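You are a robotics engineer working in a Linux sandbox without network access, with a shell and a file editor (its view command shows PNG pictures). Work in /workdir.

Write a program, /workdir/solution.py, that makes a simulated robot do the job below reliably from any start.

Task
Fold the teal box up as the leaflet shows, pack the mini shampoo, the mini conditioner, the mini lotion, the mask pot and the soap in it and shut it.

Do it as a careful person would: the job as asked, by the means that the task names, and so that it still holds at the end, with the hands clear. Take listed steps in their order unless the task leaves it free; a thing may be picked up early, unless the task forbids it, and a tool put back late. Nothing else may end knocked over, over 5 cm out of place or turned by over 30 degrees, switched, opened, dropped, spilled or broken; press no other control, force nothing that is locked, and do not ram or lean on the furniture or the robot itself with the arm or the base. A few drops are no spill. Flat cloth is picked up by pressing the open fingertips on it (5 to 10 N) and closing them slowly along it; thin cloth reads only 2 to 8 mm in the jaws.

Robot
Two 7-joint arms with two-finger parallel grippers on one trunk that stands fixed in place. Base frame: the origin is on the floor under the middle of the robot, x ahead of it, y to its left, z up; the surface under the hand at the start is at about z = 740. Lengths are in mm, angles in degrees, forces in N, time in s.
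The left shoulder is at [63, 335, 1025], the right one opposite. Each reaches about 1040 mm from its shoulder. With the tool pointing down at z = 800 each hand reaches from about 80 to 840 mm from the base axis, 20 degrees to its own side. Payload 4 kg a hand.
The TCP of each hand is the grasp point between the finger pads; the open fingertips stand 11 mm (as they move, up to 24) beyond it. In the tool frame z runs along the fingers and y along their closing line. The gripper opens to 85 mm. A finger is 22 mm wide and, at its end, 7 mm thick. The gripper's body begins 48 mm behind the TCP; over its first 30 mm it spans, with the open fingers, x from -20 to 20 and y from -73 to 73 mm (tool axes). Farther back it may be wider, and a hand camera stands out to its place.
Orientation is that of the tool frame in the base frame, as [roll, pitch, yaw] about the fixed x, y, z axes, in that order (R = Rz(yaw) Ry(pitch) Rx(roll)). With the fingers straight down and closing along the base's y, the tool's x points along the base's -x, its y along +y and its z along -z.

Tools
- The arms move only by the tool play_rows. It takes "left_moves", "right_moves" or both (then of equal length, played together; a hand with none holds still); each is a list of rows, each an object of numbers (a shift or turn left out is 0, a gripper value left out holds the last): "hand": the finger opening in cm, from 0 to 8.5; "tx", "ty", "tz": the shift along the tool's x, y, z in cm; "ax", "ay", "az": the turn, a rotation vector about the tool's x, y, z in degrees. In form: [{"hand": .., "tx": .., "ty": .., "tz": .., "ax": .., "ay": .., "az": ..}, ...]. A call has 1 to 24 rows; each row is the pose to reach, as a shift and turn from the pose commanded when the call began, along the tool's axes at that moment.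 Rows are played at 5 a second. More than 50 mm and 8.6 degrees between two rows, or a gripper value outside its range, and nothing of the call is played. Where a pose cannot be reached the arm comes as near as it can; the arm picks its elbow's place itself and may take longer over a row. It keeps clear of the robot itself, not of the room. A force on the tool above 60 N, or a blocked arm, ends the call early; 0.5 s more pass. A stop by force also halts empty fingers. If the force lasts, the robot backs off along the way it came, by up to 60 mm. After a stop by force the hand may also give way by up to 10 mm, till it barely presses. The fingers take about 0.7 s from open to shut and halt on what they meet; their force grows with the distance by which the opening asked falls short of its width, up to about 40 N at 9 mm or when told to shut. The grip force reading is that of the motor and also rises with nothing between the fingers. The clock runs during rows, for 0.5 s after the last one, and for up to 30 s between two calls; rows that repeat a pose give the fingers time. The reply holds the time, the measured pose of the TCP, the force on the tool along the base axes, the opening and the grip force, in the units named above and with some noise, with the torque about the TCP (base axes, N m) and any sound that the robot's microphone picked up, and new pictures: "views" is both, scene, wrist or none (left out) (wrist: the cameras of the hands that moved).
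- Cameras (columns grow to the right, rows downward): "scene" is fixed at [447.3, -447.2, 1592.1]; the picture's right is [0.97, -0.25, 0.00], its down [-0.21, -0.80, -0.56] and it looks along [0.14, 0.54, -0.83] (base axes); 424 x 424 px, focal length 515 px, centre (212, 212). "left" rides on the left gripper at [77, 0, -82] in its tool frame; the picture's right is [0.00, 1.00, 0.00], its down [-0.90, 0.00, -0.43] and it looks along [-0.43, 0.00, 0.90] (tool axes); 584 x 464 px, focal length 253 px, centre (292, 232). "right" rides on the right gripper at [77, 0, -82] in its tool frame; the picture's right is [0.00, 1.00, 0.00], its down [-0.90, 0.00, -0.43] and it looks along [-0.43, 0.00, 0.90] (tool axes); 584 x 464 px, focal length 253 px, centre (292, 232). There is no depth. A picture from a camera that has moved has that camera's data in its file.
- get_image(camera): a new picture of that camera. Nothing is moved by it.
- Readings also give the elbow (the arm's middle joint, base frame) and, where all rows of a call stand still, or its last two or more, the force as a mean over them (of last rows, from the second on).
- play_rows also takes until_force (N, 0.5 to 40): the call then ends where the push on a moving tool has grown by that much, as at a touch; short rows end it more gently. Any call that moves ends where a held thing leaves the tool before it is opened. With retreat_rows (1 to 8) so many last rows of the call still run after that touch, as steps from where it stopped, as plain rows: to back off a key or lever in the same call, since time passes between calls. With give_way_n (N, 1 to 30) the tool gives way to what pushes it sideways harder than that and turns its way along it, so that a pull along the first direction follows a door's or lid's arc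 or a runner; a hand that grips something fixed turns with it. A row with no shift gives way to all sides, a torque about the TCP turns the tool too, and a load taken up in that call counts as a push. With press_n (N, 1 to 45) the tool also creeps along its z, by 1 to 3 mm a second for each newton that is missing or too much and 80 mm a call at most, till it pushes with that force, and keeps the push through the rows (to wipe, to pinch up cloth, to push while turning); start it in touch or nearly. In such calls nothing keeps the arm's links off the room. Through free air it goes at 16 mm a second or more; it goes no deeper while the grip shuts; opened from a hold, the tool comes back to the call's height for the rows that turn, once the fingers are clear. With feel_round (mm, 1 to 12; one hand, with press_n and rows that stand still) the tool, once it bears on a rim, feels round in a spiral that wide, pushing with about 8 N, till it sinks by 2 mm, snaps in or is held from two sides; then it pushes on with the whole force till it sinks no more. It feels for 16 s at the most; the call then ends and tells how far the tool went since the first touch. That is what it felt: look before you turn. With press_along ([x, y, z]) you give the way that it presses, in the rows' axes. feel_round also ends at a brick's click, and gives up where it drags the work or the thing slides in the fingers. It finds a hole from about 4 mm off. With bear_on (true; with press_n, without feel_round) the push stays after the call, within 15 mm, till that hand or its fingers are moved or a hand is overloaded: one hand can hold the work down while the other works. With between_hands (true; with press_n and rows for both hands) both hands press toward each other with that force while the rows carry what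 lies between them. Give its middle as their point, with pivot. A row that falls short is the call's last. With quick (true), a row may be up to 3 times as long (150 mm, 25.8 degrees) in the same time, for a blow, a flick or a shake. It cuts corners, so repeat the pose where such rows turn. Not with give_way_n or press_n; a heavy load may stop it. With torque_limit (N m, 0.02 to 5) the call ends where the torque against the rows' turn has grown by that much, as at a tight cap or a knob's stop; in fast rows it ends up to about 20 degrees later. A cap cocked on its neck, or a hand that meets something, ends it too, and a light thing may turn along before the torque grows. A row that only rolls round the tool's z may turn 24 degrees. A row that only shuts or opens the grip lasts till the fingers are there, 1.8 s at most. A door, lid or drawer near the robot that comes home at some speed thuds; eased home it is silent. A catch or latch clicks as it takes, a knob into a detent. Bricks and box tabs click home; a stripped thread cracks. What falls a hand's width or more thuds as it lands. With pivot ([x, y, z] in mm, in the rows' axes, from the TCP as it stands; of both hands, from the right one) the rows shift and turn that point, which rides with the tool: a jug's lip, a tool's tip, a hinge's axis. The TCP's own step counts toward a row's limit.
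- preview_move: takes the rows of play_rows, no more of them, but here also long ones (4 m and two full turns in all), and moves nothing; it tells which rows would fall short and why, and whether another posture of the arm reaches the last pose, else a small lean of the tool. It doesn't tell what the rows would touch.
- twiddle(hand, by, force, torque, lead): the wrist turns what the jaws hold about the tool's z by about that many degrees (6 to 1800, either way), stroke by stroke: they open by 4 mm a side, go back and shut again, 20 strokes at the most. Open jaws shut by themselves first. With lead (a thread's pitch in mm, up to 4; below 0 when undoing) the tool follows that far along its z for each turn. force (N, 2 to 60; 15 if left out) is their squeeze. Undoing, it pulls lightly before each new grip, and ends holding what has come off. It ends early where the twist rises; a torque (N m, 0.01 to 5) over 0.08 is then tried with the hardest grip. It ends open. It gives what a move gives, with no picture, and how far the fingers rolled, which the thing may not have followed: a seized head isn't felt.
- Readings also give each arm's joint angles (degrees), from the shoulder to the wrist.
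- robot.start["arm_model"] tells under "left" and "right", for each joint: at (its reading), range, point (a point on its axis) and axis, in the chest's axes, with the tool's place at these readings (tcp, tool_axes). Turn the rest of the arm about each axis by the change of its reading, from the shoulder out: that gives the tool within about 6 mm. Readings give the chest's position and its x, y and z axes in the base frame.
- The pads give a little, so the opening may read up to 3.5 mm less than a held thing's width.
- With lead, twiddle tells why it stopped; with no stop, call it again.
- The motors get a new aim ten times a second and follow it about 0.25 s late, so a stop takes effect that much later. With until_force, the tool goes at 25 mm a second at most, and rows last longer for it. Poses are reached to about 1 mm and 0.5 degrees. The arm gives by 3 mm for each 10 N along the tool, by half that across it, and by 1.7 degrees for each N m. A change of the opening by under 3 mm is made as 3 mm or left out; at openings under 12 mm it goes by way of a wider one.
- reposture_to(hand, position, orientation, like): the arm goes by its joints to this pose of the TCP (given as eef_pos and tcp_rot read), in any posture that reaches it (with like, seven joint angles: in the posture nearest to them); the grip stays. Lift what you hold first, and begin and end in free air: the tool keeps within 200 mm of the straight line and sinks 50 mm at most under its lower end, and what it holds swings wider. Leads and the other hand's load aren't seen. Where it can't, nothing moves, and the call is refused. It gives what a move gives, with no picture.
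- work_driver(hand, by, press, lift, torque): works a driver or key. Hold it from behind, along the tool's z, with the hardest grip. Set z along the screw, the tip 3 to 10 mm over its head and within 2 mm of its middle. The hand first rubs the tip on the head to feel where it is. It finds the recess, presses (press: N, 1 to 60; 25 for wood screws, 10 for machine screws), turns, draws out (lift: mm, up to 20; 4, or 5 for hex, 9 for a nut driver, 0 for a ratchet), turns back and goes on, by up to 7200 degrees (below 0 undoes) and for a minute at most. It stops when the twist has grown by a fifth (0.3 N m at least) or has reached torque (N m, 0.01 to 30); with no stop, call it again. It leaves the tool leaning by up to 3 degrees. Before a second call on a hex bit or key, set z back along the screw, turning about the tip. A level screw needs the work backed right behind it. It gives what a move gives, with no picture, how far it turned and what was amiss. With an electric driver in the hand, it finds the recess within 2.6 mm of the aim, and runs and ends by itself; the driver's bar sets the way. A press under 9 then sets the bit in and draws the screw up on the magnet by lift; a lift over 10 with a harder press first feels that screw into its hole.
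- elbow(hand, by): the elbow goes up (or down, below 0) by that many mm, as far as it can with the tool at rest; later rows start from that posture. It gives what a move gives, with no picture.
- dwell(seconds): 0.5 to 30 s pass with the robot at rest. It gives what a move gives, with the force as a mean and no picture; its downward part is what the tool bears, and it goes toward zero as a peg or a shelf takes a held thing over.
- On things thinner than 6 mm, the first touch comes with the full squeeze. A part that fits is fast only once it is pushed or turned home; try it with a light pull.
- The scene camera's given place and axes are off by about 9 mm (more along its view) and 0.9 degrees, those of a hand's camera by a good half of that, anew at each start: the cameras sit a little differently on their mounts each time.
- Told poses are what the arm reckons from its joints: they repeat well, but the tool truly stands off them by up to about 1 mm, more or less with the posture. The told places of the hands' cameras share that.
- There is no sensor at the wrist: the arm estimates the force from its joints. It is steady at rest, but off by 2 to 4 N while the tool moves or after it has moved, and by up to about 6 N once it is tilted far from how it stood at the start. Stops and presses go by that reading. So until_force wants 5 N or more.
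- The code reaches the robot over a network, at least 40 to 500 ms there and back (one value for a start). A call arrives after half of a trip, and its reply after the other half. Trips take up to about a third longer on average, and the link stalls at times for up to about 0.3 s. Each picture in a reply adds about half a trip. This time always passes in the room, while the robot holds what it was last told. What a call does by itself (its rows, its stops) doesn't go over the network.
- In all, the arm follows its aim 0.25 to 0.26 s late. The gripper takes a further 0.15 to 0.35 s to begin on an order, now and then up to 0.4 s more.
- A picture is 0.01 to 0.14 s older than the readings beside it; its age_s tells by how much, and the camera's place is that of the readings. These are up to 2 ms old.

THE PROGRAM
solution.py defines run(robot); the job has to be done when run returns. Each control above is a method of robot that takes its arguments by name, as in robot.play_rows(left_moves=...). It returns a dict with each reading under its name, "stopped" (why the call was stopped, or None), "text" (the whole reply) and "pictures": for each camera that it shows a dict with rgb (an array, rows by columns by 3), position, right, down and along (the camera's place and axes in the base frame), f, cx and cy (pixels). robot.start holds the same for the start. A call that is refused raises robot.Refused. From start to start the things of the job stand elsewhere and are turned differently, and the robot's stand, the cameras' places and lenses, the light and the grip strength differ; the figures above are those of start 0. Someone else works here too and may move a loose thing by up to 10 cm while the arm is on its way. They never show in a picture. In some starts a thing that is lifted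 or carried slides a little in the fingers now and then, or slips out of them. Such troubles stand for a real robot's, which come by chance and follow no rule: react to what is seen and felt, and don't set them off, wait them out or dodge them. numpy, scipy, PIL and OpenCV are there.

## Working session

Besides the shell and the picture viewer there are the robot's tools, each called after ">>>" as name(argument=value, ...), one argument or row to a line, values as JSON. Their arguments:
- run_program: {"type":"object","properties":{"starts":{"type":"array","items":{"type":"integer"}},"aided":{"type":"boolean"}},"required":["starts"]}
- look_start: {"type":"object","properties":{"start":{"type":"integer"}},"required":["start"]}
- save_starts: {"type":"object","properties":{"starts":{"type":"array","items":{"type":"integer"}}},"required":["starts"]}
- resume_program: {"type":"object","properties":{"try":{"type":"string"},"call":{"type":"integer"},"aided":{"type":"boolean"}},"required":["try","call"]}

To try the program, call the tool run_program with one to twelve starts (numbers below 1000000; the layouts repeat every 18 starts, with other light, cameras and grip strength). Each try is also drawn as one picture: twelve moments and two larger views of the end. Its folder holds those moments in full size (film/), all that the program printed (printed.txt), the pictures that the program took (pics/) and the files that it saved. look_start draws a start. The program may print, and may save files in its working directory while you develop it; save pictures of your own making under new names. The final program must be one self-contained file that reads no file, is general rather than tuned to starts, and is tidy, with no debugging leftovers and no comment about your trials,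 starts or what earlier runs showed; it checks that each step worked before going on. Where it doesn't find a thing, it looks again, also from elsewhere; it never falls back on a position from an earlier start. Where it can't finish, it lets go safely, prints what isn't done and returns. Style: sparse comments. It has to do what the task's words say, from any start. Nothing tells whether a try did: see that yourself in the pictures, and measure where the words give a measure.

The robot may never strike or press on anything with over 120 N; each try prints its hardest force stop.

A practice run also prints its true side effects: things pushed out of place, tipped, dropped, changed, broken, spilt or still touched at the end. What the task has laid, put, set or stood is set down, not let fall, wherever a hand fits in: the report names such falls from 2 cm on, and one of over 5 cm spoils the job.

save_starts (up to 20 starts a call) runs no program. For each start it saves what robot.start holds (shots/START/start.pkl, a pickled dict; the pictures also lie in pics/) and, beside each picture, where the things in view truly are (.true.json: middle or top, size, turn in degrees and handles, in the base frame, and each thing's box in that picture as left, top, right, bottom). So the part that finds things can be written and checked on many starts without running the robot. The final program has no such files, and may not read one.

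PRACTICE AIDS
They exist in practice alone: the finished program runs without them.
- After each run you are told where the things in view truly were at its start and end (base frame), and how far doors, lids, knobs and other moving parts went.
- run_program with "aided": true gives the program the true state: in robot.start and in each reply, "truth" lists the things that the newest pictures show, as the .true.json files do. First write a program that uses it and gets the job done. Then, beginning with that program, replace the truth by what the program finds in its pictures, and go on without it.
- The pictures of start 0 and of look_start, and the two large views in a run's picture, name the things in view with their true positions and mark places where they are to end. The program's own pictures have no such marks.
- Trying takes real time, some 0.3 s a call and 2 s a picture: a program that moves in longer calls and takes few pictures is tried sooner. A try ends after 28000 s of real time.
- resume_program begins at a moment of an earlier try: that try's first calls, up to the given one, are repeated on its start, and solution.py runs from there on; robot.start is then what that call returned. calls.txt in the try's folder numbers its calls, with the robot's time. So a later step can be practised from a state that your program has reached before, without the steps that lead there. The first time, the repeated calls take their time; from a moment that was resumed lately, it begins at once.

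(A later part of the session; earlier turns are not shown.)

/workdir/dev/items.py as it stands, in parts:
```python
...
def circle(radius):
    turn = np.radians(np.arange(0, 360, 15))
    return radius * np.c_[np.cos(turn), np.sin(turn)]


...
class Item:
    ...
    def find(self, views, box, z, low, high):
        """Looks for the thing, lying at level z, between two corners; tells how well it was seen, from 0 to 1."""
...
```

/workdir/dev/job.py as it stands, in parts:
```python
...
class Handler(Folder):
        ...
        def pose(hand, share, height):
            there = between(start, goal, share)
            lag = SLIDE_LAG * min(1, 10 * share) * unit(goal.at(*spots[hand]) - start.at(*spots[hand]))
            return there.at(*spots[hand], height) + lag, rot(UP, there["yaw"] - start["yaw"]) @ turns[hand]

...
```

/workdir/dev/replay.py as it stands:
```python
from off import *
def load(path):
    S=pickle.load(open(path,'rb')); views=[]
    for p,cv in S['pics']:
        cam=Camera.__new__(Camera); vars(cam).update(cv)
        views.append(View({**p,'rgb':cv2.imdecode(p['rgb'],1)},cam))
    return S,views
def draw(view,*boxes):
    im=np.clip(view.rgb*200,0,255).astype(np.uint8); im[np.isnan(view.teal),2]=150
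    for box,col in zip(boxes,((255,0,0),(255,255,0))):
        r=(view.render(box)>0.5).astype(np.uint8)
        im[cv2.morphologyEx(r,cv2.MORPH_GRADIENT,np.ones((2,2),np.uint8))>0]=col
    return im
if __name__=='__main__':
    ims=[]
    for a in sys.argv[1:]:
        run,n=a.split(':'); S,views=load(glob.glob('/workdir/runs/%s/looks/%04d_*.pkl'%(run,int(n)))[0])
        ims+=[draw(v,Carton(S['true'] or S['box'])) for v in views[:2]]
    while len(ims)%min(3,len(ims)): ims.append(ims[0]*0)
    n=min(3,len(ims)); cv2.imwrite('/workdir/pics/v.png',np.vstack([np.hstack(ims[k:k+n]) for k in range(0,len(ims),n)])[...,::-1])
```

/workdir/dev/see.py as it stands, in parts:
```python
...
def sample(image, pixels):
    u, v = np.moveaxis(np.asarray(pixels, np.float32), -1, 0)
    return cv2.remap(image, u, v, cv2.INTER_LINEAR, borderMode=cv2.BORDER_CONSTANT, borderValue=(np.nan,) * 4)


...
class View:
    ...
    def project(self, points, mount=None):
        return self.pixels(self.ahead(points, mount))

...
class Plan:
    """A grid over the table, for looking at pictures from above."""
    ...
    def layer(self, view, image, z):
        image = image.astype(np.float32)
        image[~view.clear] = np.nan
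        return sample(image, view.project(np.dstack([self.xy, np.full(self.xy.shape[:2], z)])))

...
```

View /workdir/pics/v.png

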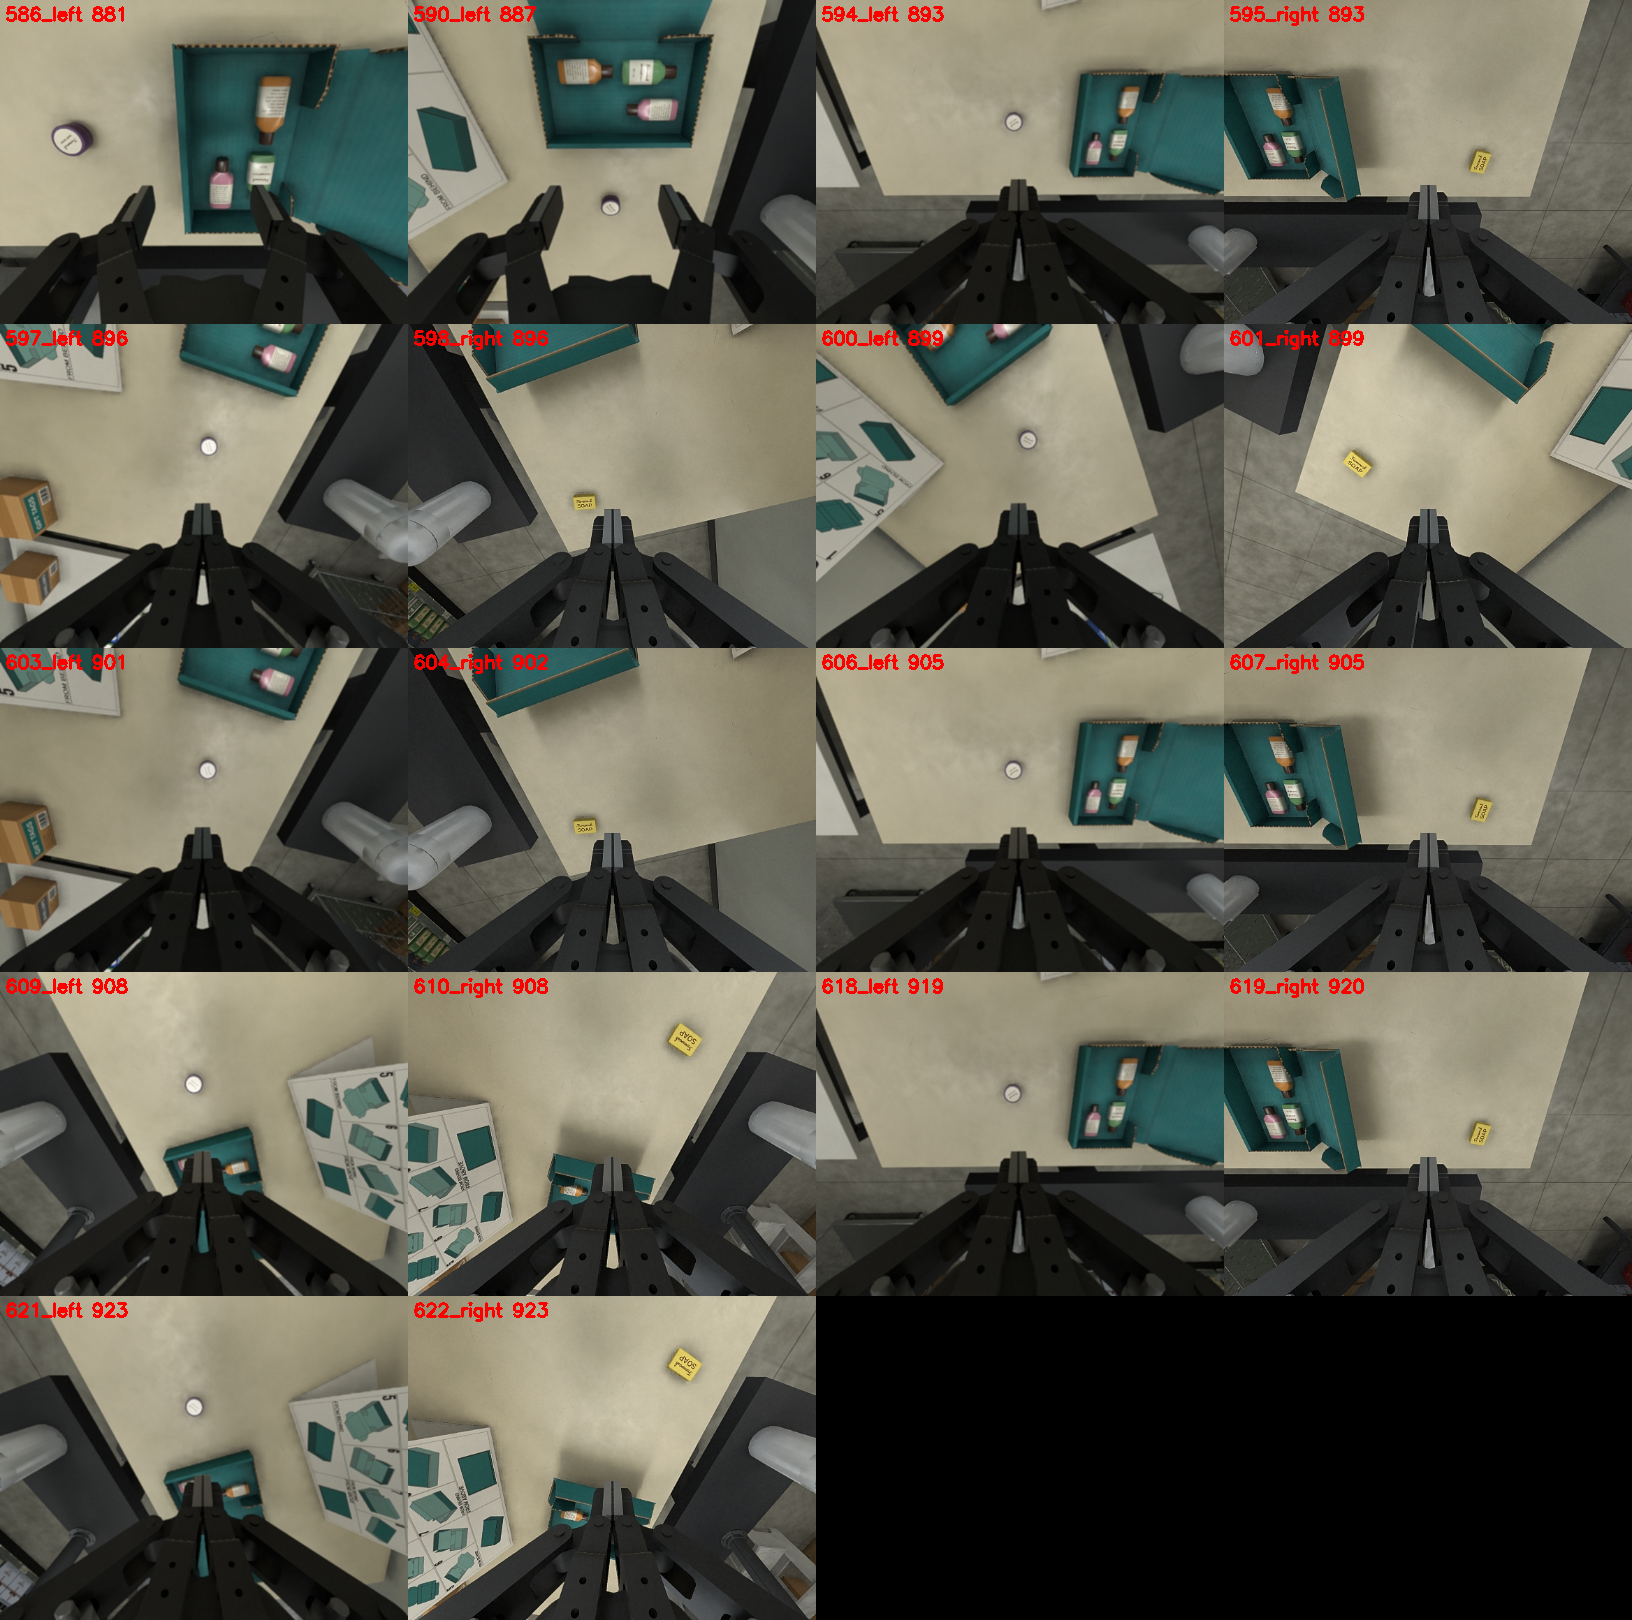

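```bash
cd /workdir/dev; cat > x13.py <<'EOF'
from replay import *
import random
random.seed(0)
paths=[p for p in sorted(glob.glob('/workdir/runs/06[357]*/looks/*find.pkl'))]
out=[]; ims=[]
for p in paths:
    S=pickle.load(open(p,'rb'))
    if S['what'][0]!='mask pot' or 'mask pot' not in S['T']: continue
    out.append(p)
print(len(out)); random.shuffle(out)
for p in out[:40]:
    S,views=load(p); t=S['T']['mask pot']; c=np.array(t['centre'],float); v=views[0]
    top=c[2]+10
    def at(r,img): 
        pts=np.c_[c[:2]+circle(r),np.full(24,top)]
        return np.nanmedian(sample(img.astype(np.float32),v.project(pts)[None]))
    print(p[14:30],'t%3d'%t.get('tilt',0),'z%d'%c[2],'h%3.0f'%(v.pose()[0][2]-740),*['| %5.2f %5.2f %5.2f'%(at(r,v.light),at(r,v.tint.real),at(r,v.tint.imag)) for r in (13,20,34)])
    plan=Plan(c[:2]-45,c[:2]+45,0.6); ims.append(np.clip(np.nan_to_num(plan.layer(v,v.rgb,top))*180,0,255).astype(np.uint8)[:150,:150])
cv2.imwrite('/workdir/pics/v.png',np.vstack([np.hstack(ims[k:k+10]) for k in range(0,40,10)])[...,::-1])
EOF
python3 x13.py 2>/dev/null
```

```text
130
065_start12/look t  0 z754 h321 | -0.30  0.05 -0.51 | -0.91  0.06 -0.18 | -1.22 -0.62  0.12
063_start13/look t  0 z754 h235 | -0.01 -0.03  0.05 | -1.05  0.09  0.37 | -0.93 -0.71  0.13
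063_start4/looks t  0 z754 h236 | -0.13 -0.03  0.05 | -1.08  0.04  0.31 | -1.16 -0.67  0.13
067_start2/looks t  0 z751 h440 |  0.24 -0.02  0.06 | -0.29  0.03  0.12 |  0.02 -0.00  0.01
063_start4/looks t  0 z751 h201 | -0.05 -0.02  0.05 | -0.98  0.16  0.31 | -0.19  0.00 -0.01
067_start1/looks t  0 z754 h229 | -0.17 -0.01  0.05 | -0.95  0.11  0.38 | -1.20 -0.65  0.12
065_start5/looks t180 z754 h317 | -0.72  0.15  0.39 | -0.99  0.07  0.38 | -0.97 -0.69  0.14
067_start11/look t 87 z764 h319 | -1.18  0.14  0.44 | -0.98 -0.34  0.15 | -0.66 -0.59  0.13
067_start2/looks t  0 z751 h324 |  0.13 -0.01  0.06 | -0.40  0.04  0.11 | -0.06  0.00 -0.01
067_start1/looks t  0 z754 h306 |  0.12 -0.03  0.12 | -0.69  0.03  0.26 | -0.73 -0.66  0.13
067_start11/look t 87 z764 h319 | -1.22  0.14  0.44 | -1.03 -0.32  0.15 | -0.70 -0.59  0.13
067_start1/looks t  0 z754 h306 |  0.13 -0.03  0.12 | -0.67  0.03  0.26 | -0.72 -0.67  0.12
067_start13/look t180 z754 h238 | -0.97  0.24  0.50 | -1.12  0.18  0.48 | -0.95 -0.67  0.15
067_start5/looks t180 z754 h240 | -1.01  0.20  0.45 | -1.23  0.12  0.42 | -1.12 -0.70  0.13
063_start20/look t  0 z751 h191 | -0.18 -0.01  0.05 | -1.00  0.11  0.30 | -0.25  0.01  0.00
067_start2/looks t  0 z751 h244 |  0.19 -0.01  0.05 | -0.54  0.09  0.20 |  0.01  0.00 -0.01
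065_start12/look t  0 z754 h438 | -0.31  0.03 -0.39 | -1.25  0.06  0.17 | -1.07 -0.33  0.08
067_start11/look t 87 z764 h319 | -1.30  0.14  0.45 | -1.07 -0.36  0.15 | -0.74 -0.59  0.13
065_start2/looks t  0 z754 h243 |  0.03 -0.03  0.05 | -0.92  0.09  0.36 | -0.87 -0.69  0.14
065_start15/look t180 z751 h306 | -0.44  0.16  0.37 | -0.57  0.13  0.27 | -0.08  0.01 -0.01
065_start12/look t  0 z754 h440 | -0.21  0.03 -0.41 | -1.20  0.07  0.20 | -1.03 -0.32  0.08
067_start13/look t180 z754 h316 | -0.57  0.15  0.39 | -0.95  0.10  0.39 | -0.89 -0.69  0.14
065_start11/look t  4 z774 h432 |  0.17 -0.04  0.05 | -0.89  0.15  0.37 | -0.46 -0.56  0.12
067_start11/look t 87 z764 h319 | -1.34  0.15  0.45 | -1.06 -0.35  0.15 | -0.75 -0.59  0.12
063_start6/looks t  0 z751 h207 | -0.07 -0.01  0.04 | -1.17  0.21  0.40 | -0.21  0.01 -0.01
063_start15/look t  0 z751 h201 | -0.07 -0.03  0.05 | -1.16  0.21  0.42 | -0.24  0.00 -0.01
067_start10/look t180 z754 h242 | -0.78  0.21  0.45 | -1.11  0.16  0.45 | -0.91 -0.69  0.12
065_start12/look t  0 z754 h439 | -0.30  0.01 -0.39 | -1.15  0.07  0.21 | -1.06 -0.31  0.07
063_start9/looks t  0 z751 h201 | -0.06 -0.02  0.05 | -1.10  0.18  0.37 | -0.26  0.01 -0.01
065_start15/look t180 z754 h226 | -0.81  0.23  0.49 | -1.05  0.09  0.43 | -0.96 -0.70  0.14
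065_start14/look t  0 z751 h192 | -0.03 -0.02  0.05 | -0.90  0.14  0.30 | -0.08 -0.00 -0.00
063_start28/look t  0 z751 h188 | -0.06 -0.01  0.04 | -1.09  0.17  0.42 | -0.18  0.00 -0.00
063_start13/look t  0 z751 h200 | -0.07 -0.02  0.04 | -1.14  0.19  0.38 | -0.20  0.01 -0.01
065_start12/look t  0 z751 h206 | -0.02 -0.02  0.04 | -1.04  0.16  0.31 | -0.14  0.01 -0.01
067_start11/look t 87 z764 h241 | -1.27  0.16  0.43 | -0.91 -0.53  0.14 | -0.69 -0.64  0.12
065_start5/looks t180 z754 h237 | -0.81  0.21  0.46 | -1.05  0.14  0.44 | -1.06 -0.70  0.13
065_start11/look t  4 z774 h433 |  0.16 -0.04  0.05 | -0.89  0.15  0.36 | -0.46 -0.56  0.12
063_start20/look t  0 z754 h226 | -0.19 -0.02  0.05 | -1.10  0.07  0.35 | -1.05 -0.67  0.14
067_start15/look t  0 z751 h202 |  0.01 -0.02  0.05 | -1.10  0.21  0.39 | -0.17  0.01 -0.01
067_start1/looks t  0 z754 h306 |  0.16 -0.03  0.11 | -0.65  0.03  0.26 | -0.70 -0.66  0.12
```

View /workdir/pics/v.png

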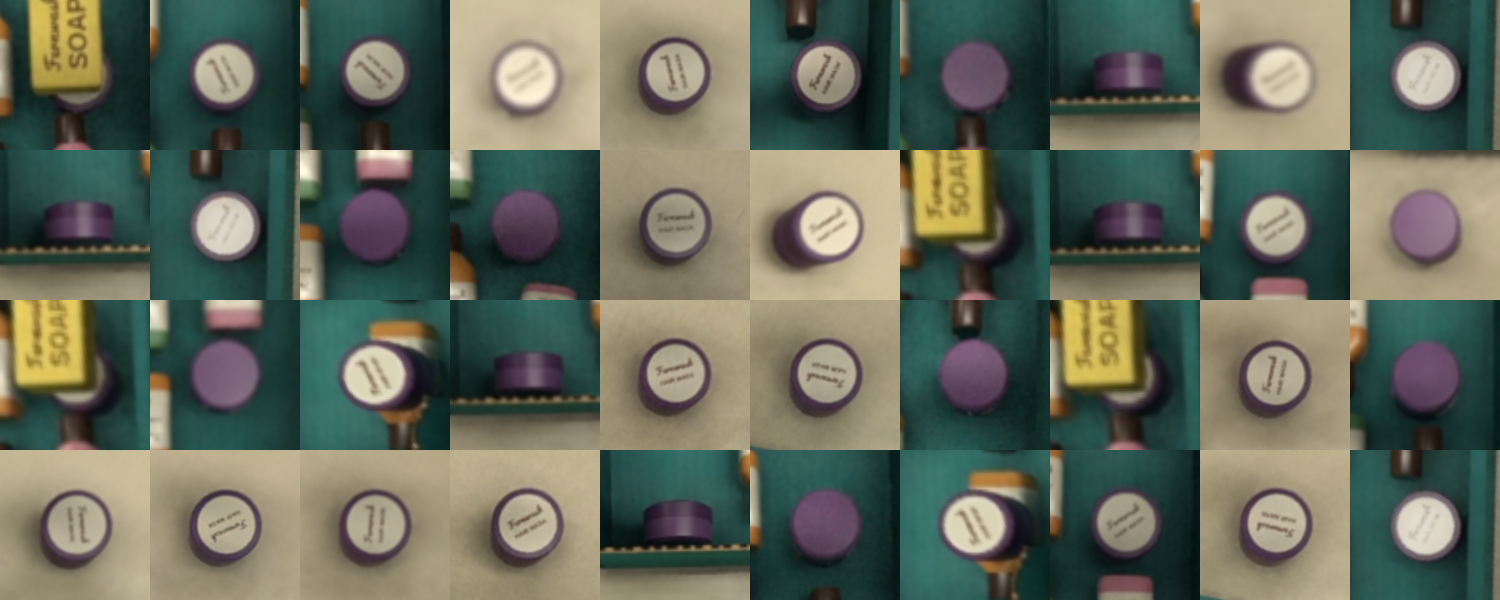

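```bash
cd /workdir; ls; ls dev dev/old; wc -l dev/*.py solution.py dev/old/solution_066.py
```

```text
__pycache__
dev
pics
runs
shots
solution.py
start0
dev:
base0.py
brief.sh
carton.py
cfg.py
dbg.py
during.py
dwells.py
e1.py
e2.py
e3.py
e4.py
e5.py
ed.py
faults.py
faults2.py
fold.py
go.sh
inside.py
insides.py
items.py
job.py
kin.py
layouts.py
main.py
mk.sh
mos.py
moved.py
off.py
old
plans.py
r.py
rect.py
replay.py
rig.py
see.py
show.sh
t1.py
t10.py
t11.py
t12.py
t2.py
t3.py
t4.py
t5.py
t6.py
t7.py
t8.py
t9.py
x1.py
x10.py
x11.py
x12.py
x13.py
x2.py
x3.py
x4.py
x5.py
x6.py
x7.py
x8.py
x9.py

dev/old:
base0.py
carton.py
dbg.py
e1.py
e2.py
e3.py
e4.py
e5.py
fold_v1.py
job_v1.py
kin.py
layouts.py
r.py
rect.py
rig.py
solution_064.py
solution_066.py
t1.py
t2.py
t3.py
t4.py
v63
v64
v64pre
v66
x1.py
x2.py
x3.py
x4.py
x5.py
x6.py
x7.py
x8.py
x9.py
    81 dev/base0.py
   105 dev/carton.py
     1 dev/cfg.py
   161 dev/dbg.py
    12 dev/during.py
     5 dev/dwells.py
   230 dev/e1.py
    45 dev/e2.py
    31 dev/e3.py
    30 dev/e4.py
    33 dev/e5.py
     8 dev/ed.py
    67 dev/faults.py
    31 dev/faults2.py
   441 dev/fold.py
     7 dev/inside.py
    13 dev/insides.py
   123 dev/items.py
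   528 dev/job.py
   102 dev/kin.py
    38 dev/layouts.py
    18 dev/main.py
     7 dev/mos.py
     8 dev/moved.py
    23 dev/off.py
    14 dev/plans.py
    27 dev/r.py
    10 dev/rect.py
    20 dev/replay.py
   218 dev/rig.py
   232 dev/see.py
    15 dev/t1.py
    16 dev/t10.py
    13 dev/t11.py
    16 dev/t12.py
    67 dev/t2.py
    13 dev/t3.py
    44 dev/t4.py
    16 dev/t5.py
    17 dev/t6.py
    20 dev/t7.py
    15 dev/t8.py
    17 dev/t9.py
   104 dev/x1.py
    24 dev/x10.py
    27 dev/x11.py
    58 dev/x12.py
    19 dev/x13.py
    21 dev/x2.py
   136 dev/x3.py
    65 dev/x4.py
    62 dev/x5.py
    28 dev/x6.py
    61 dev/x7.py
   111 dev/x8.py
    57 dev/x9.py
  1942 solution.py
  1695 dev/old/solution_066.py
  7348 total
```

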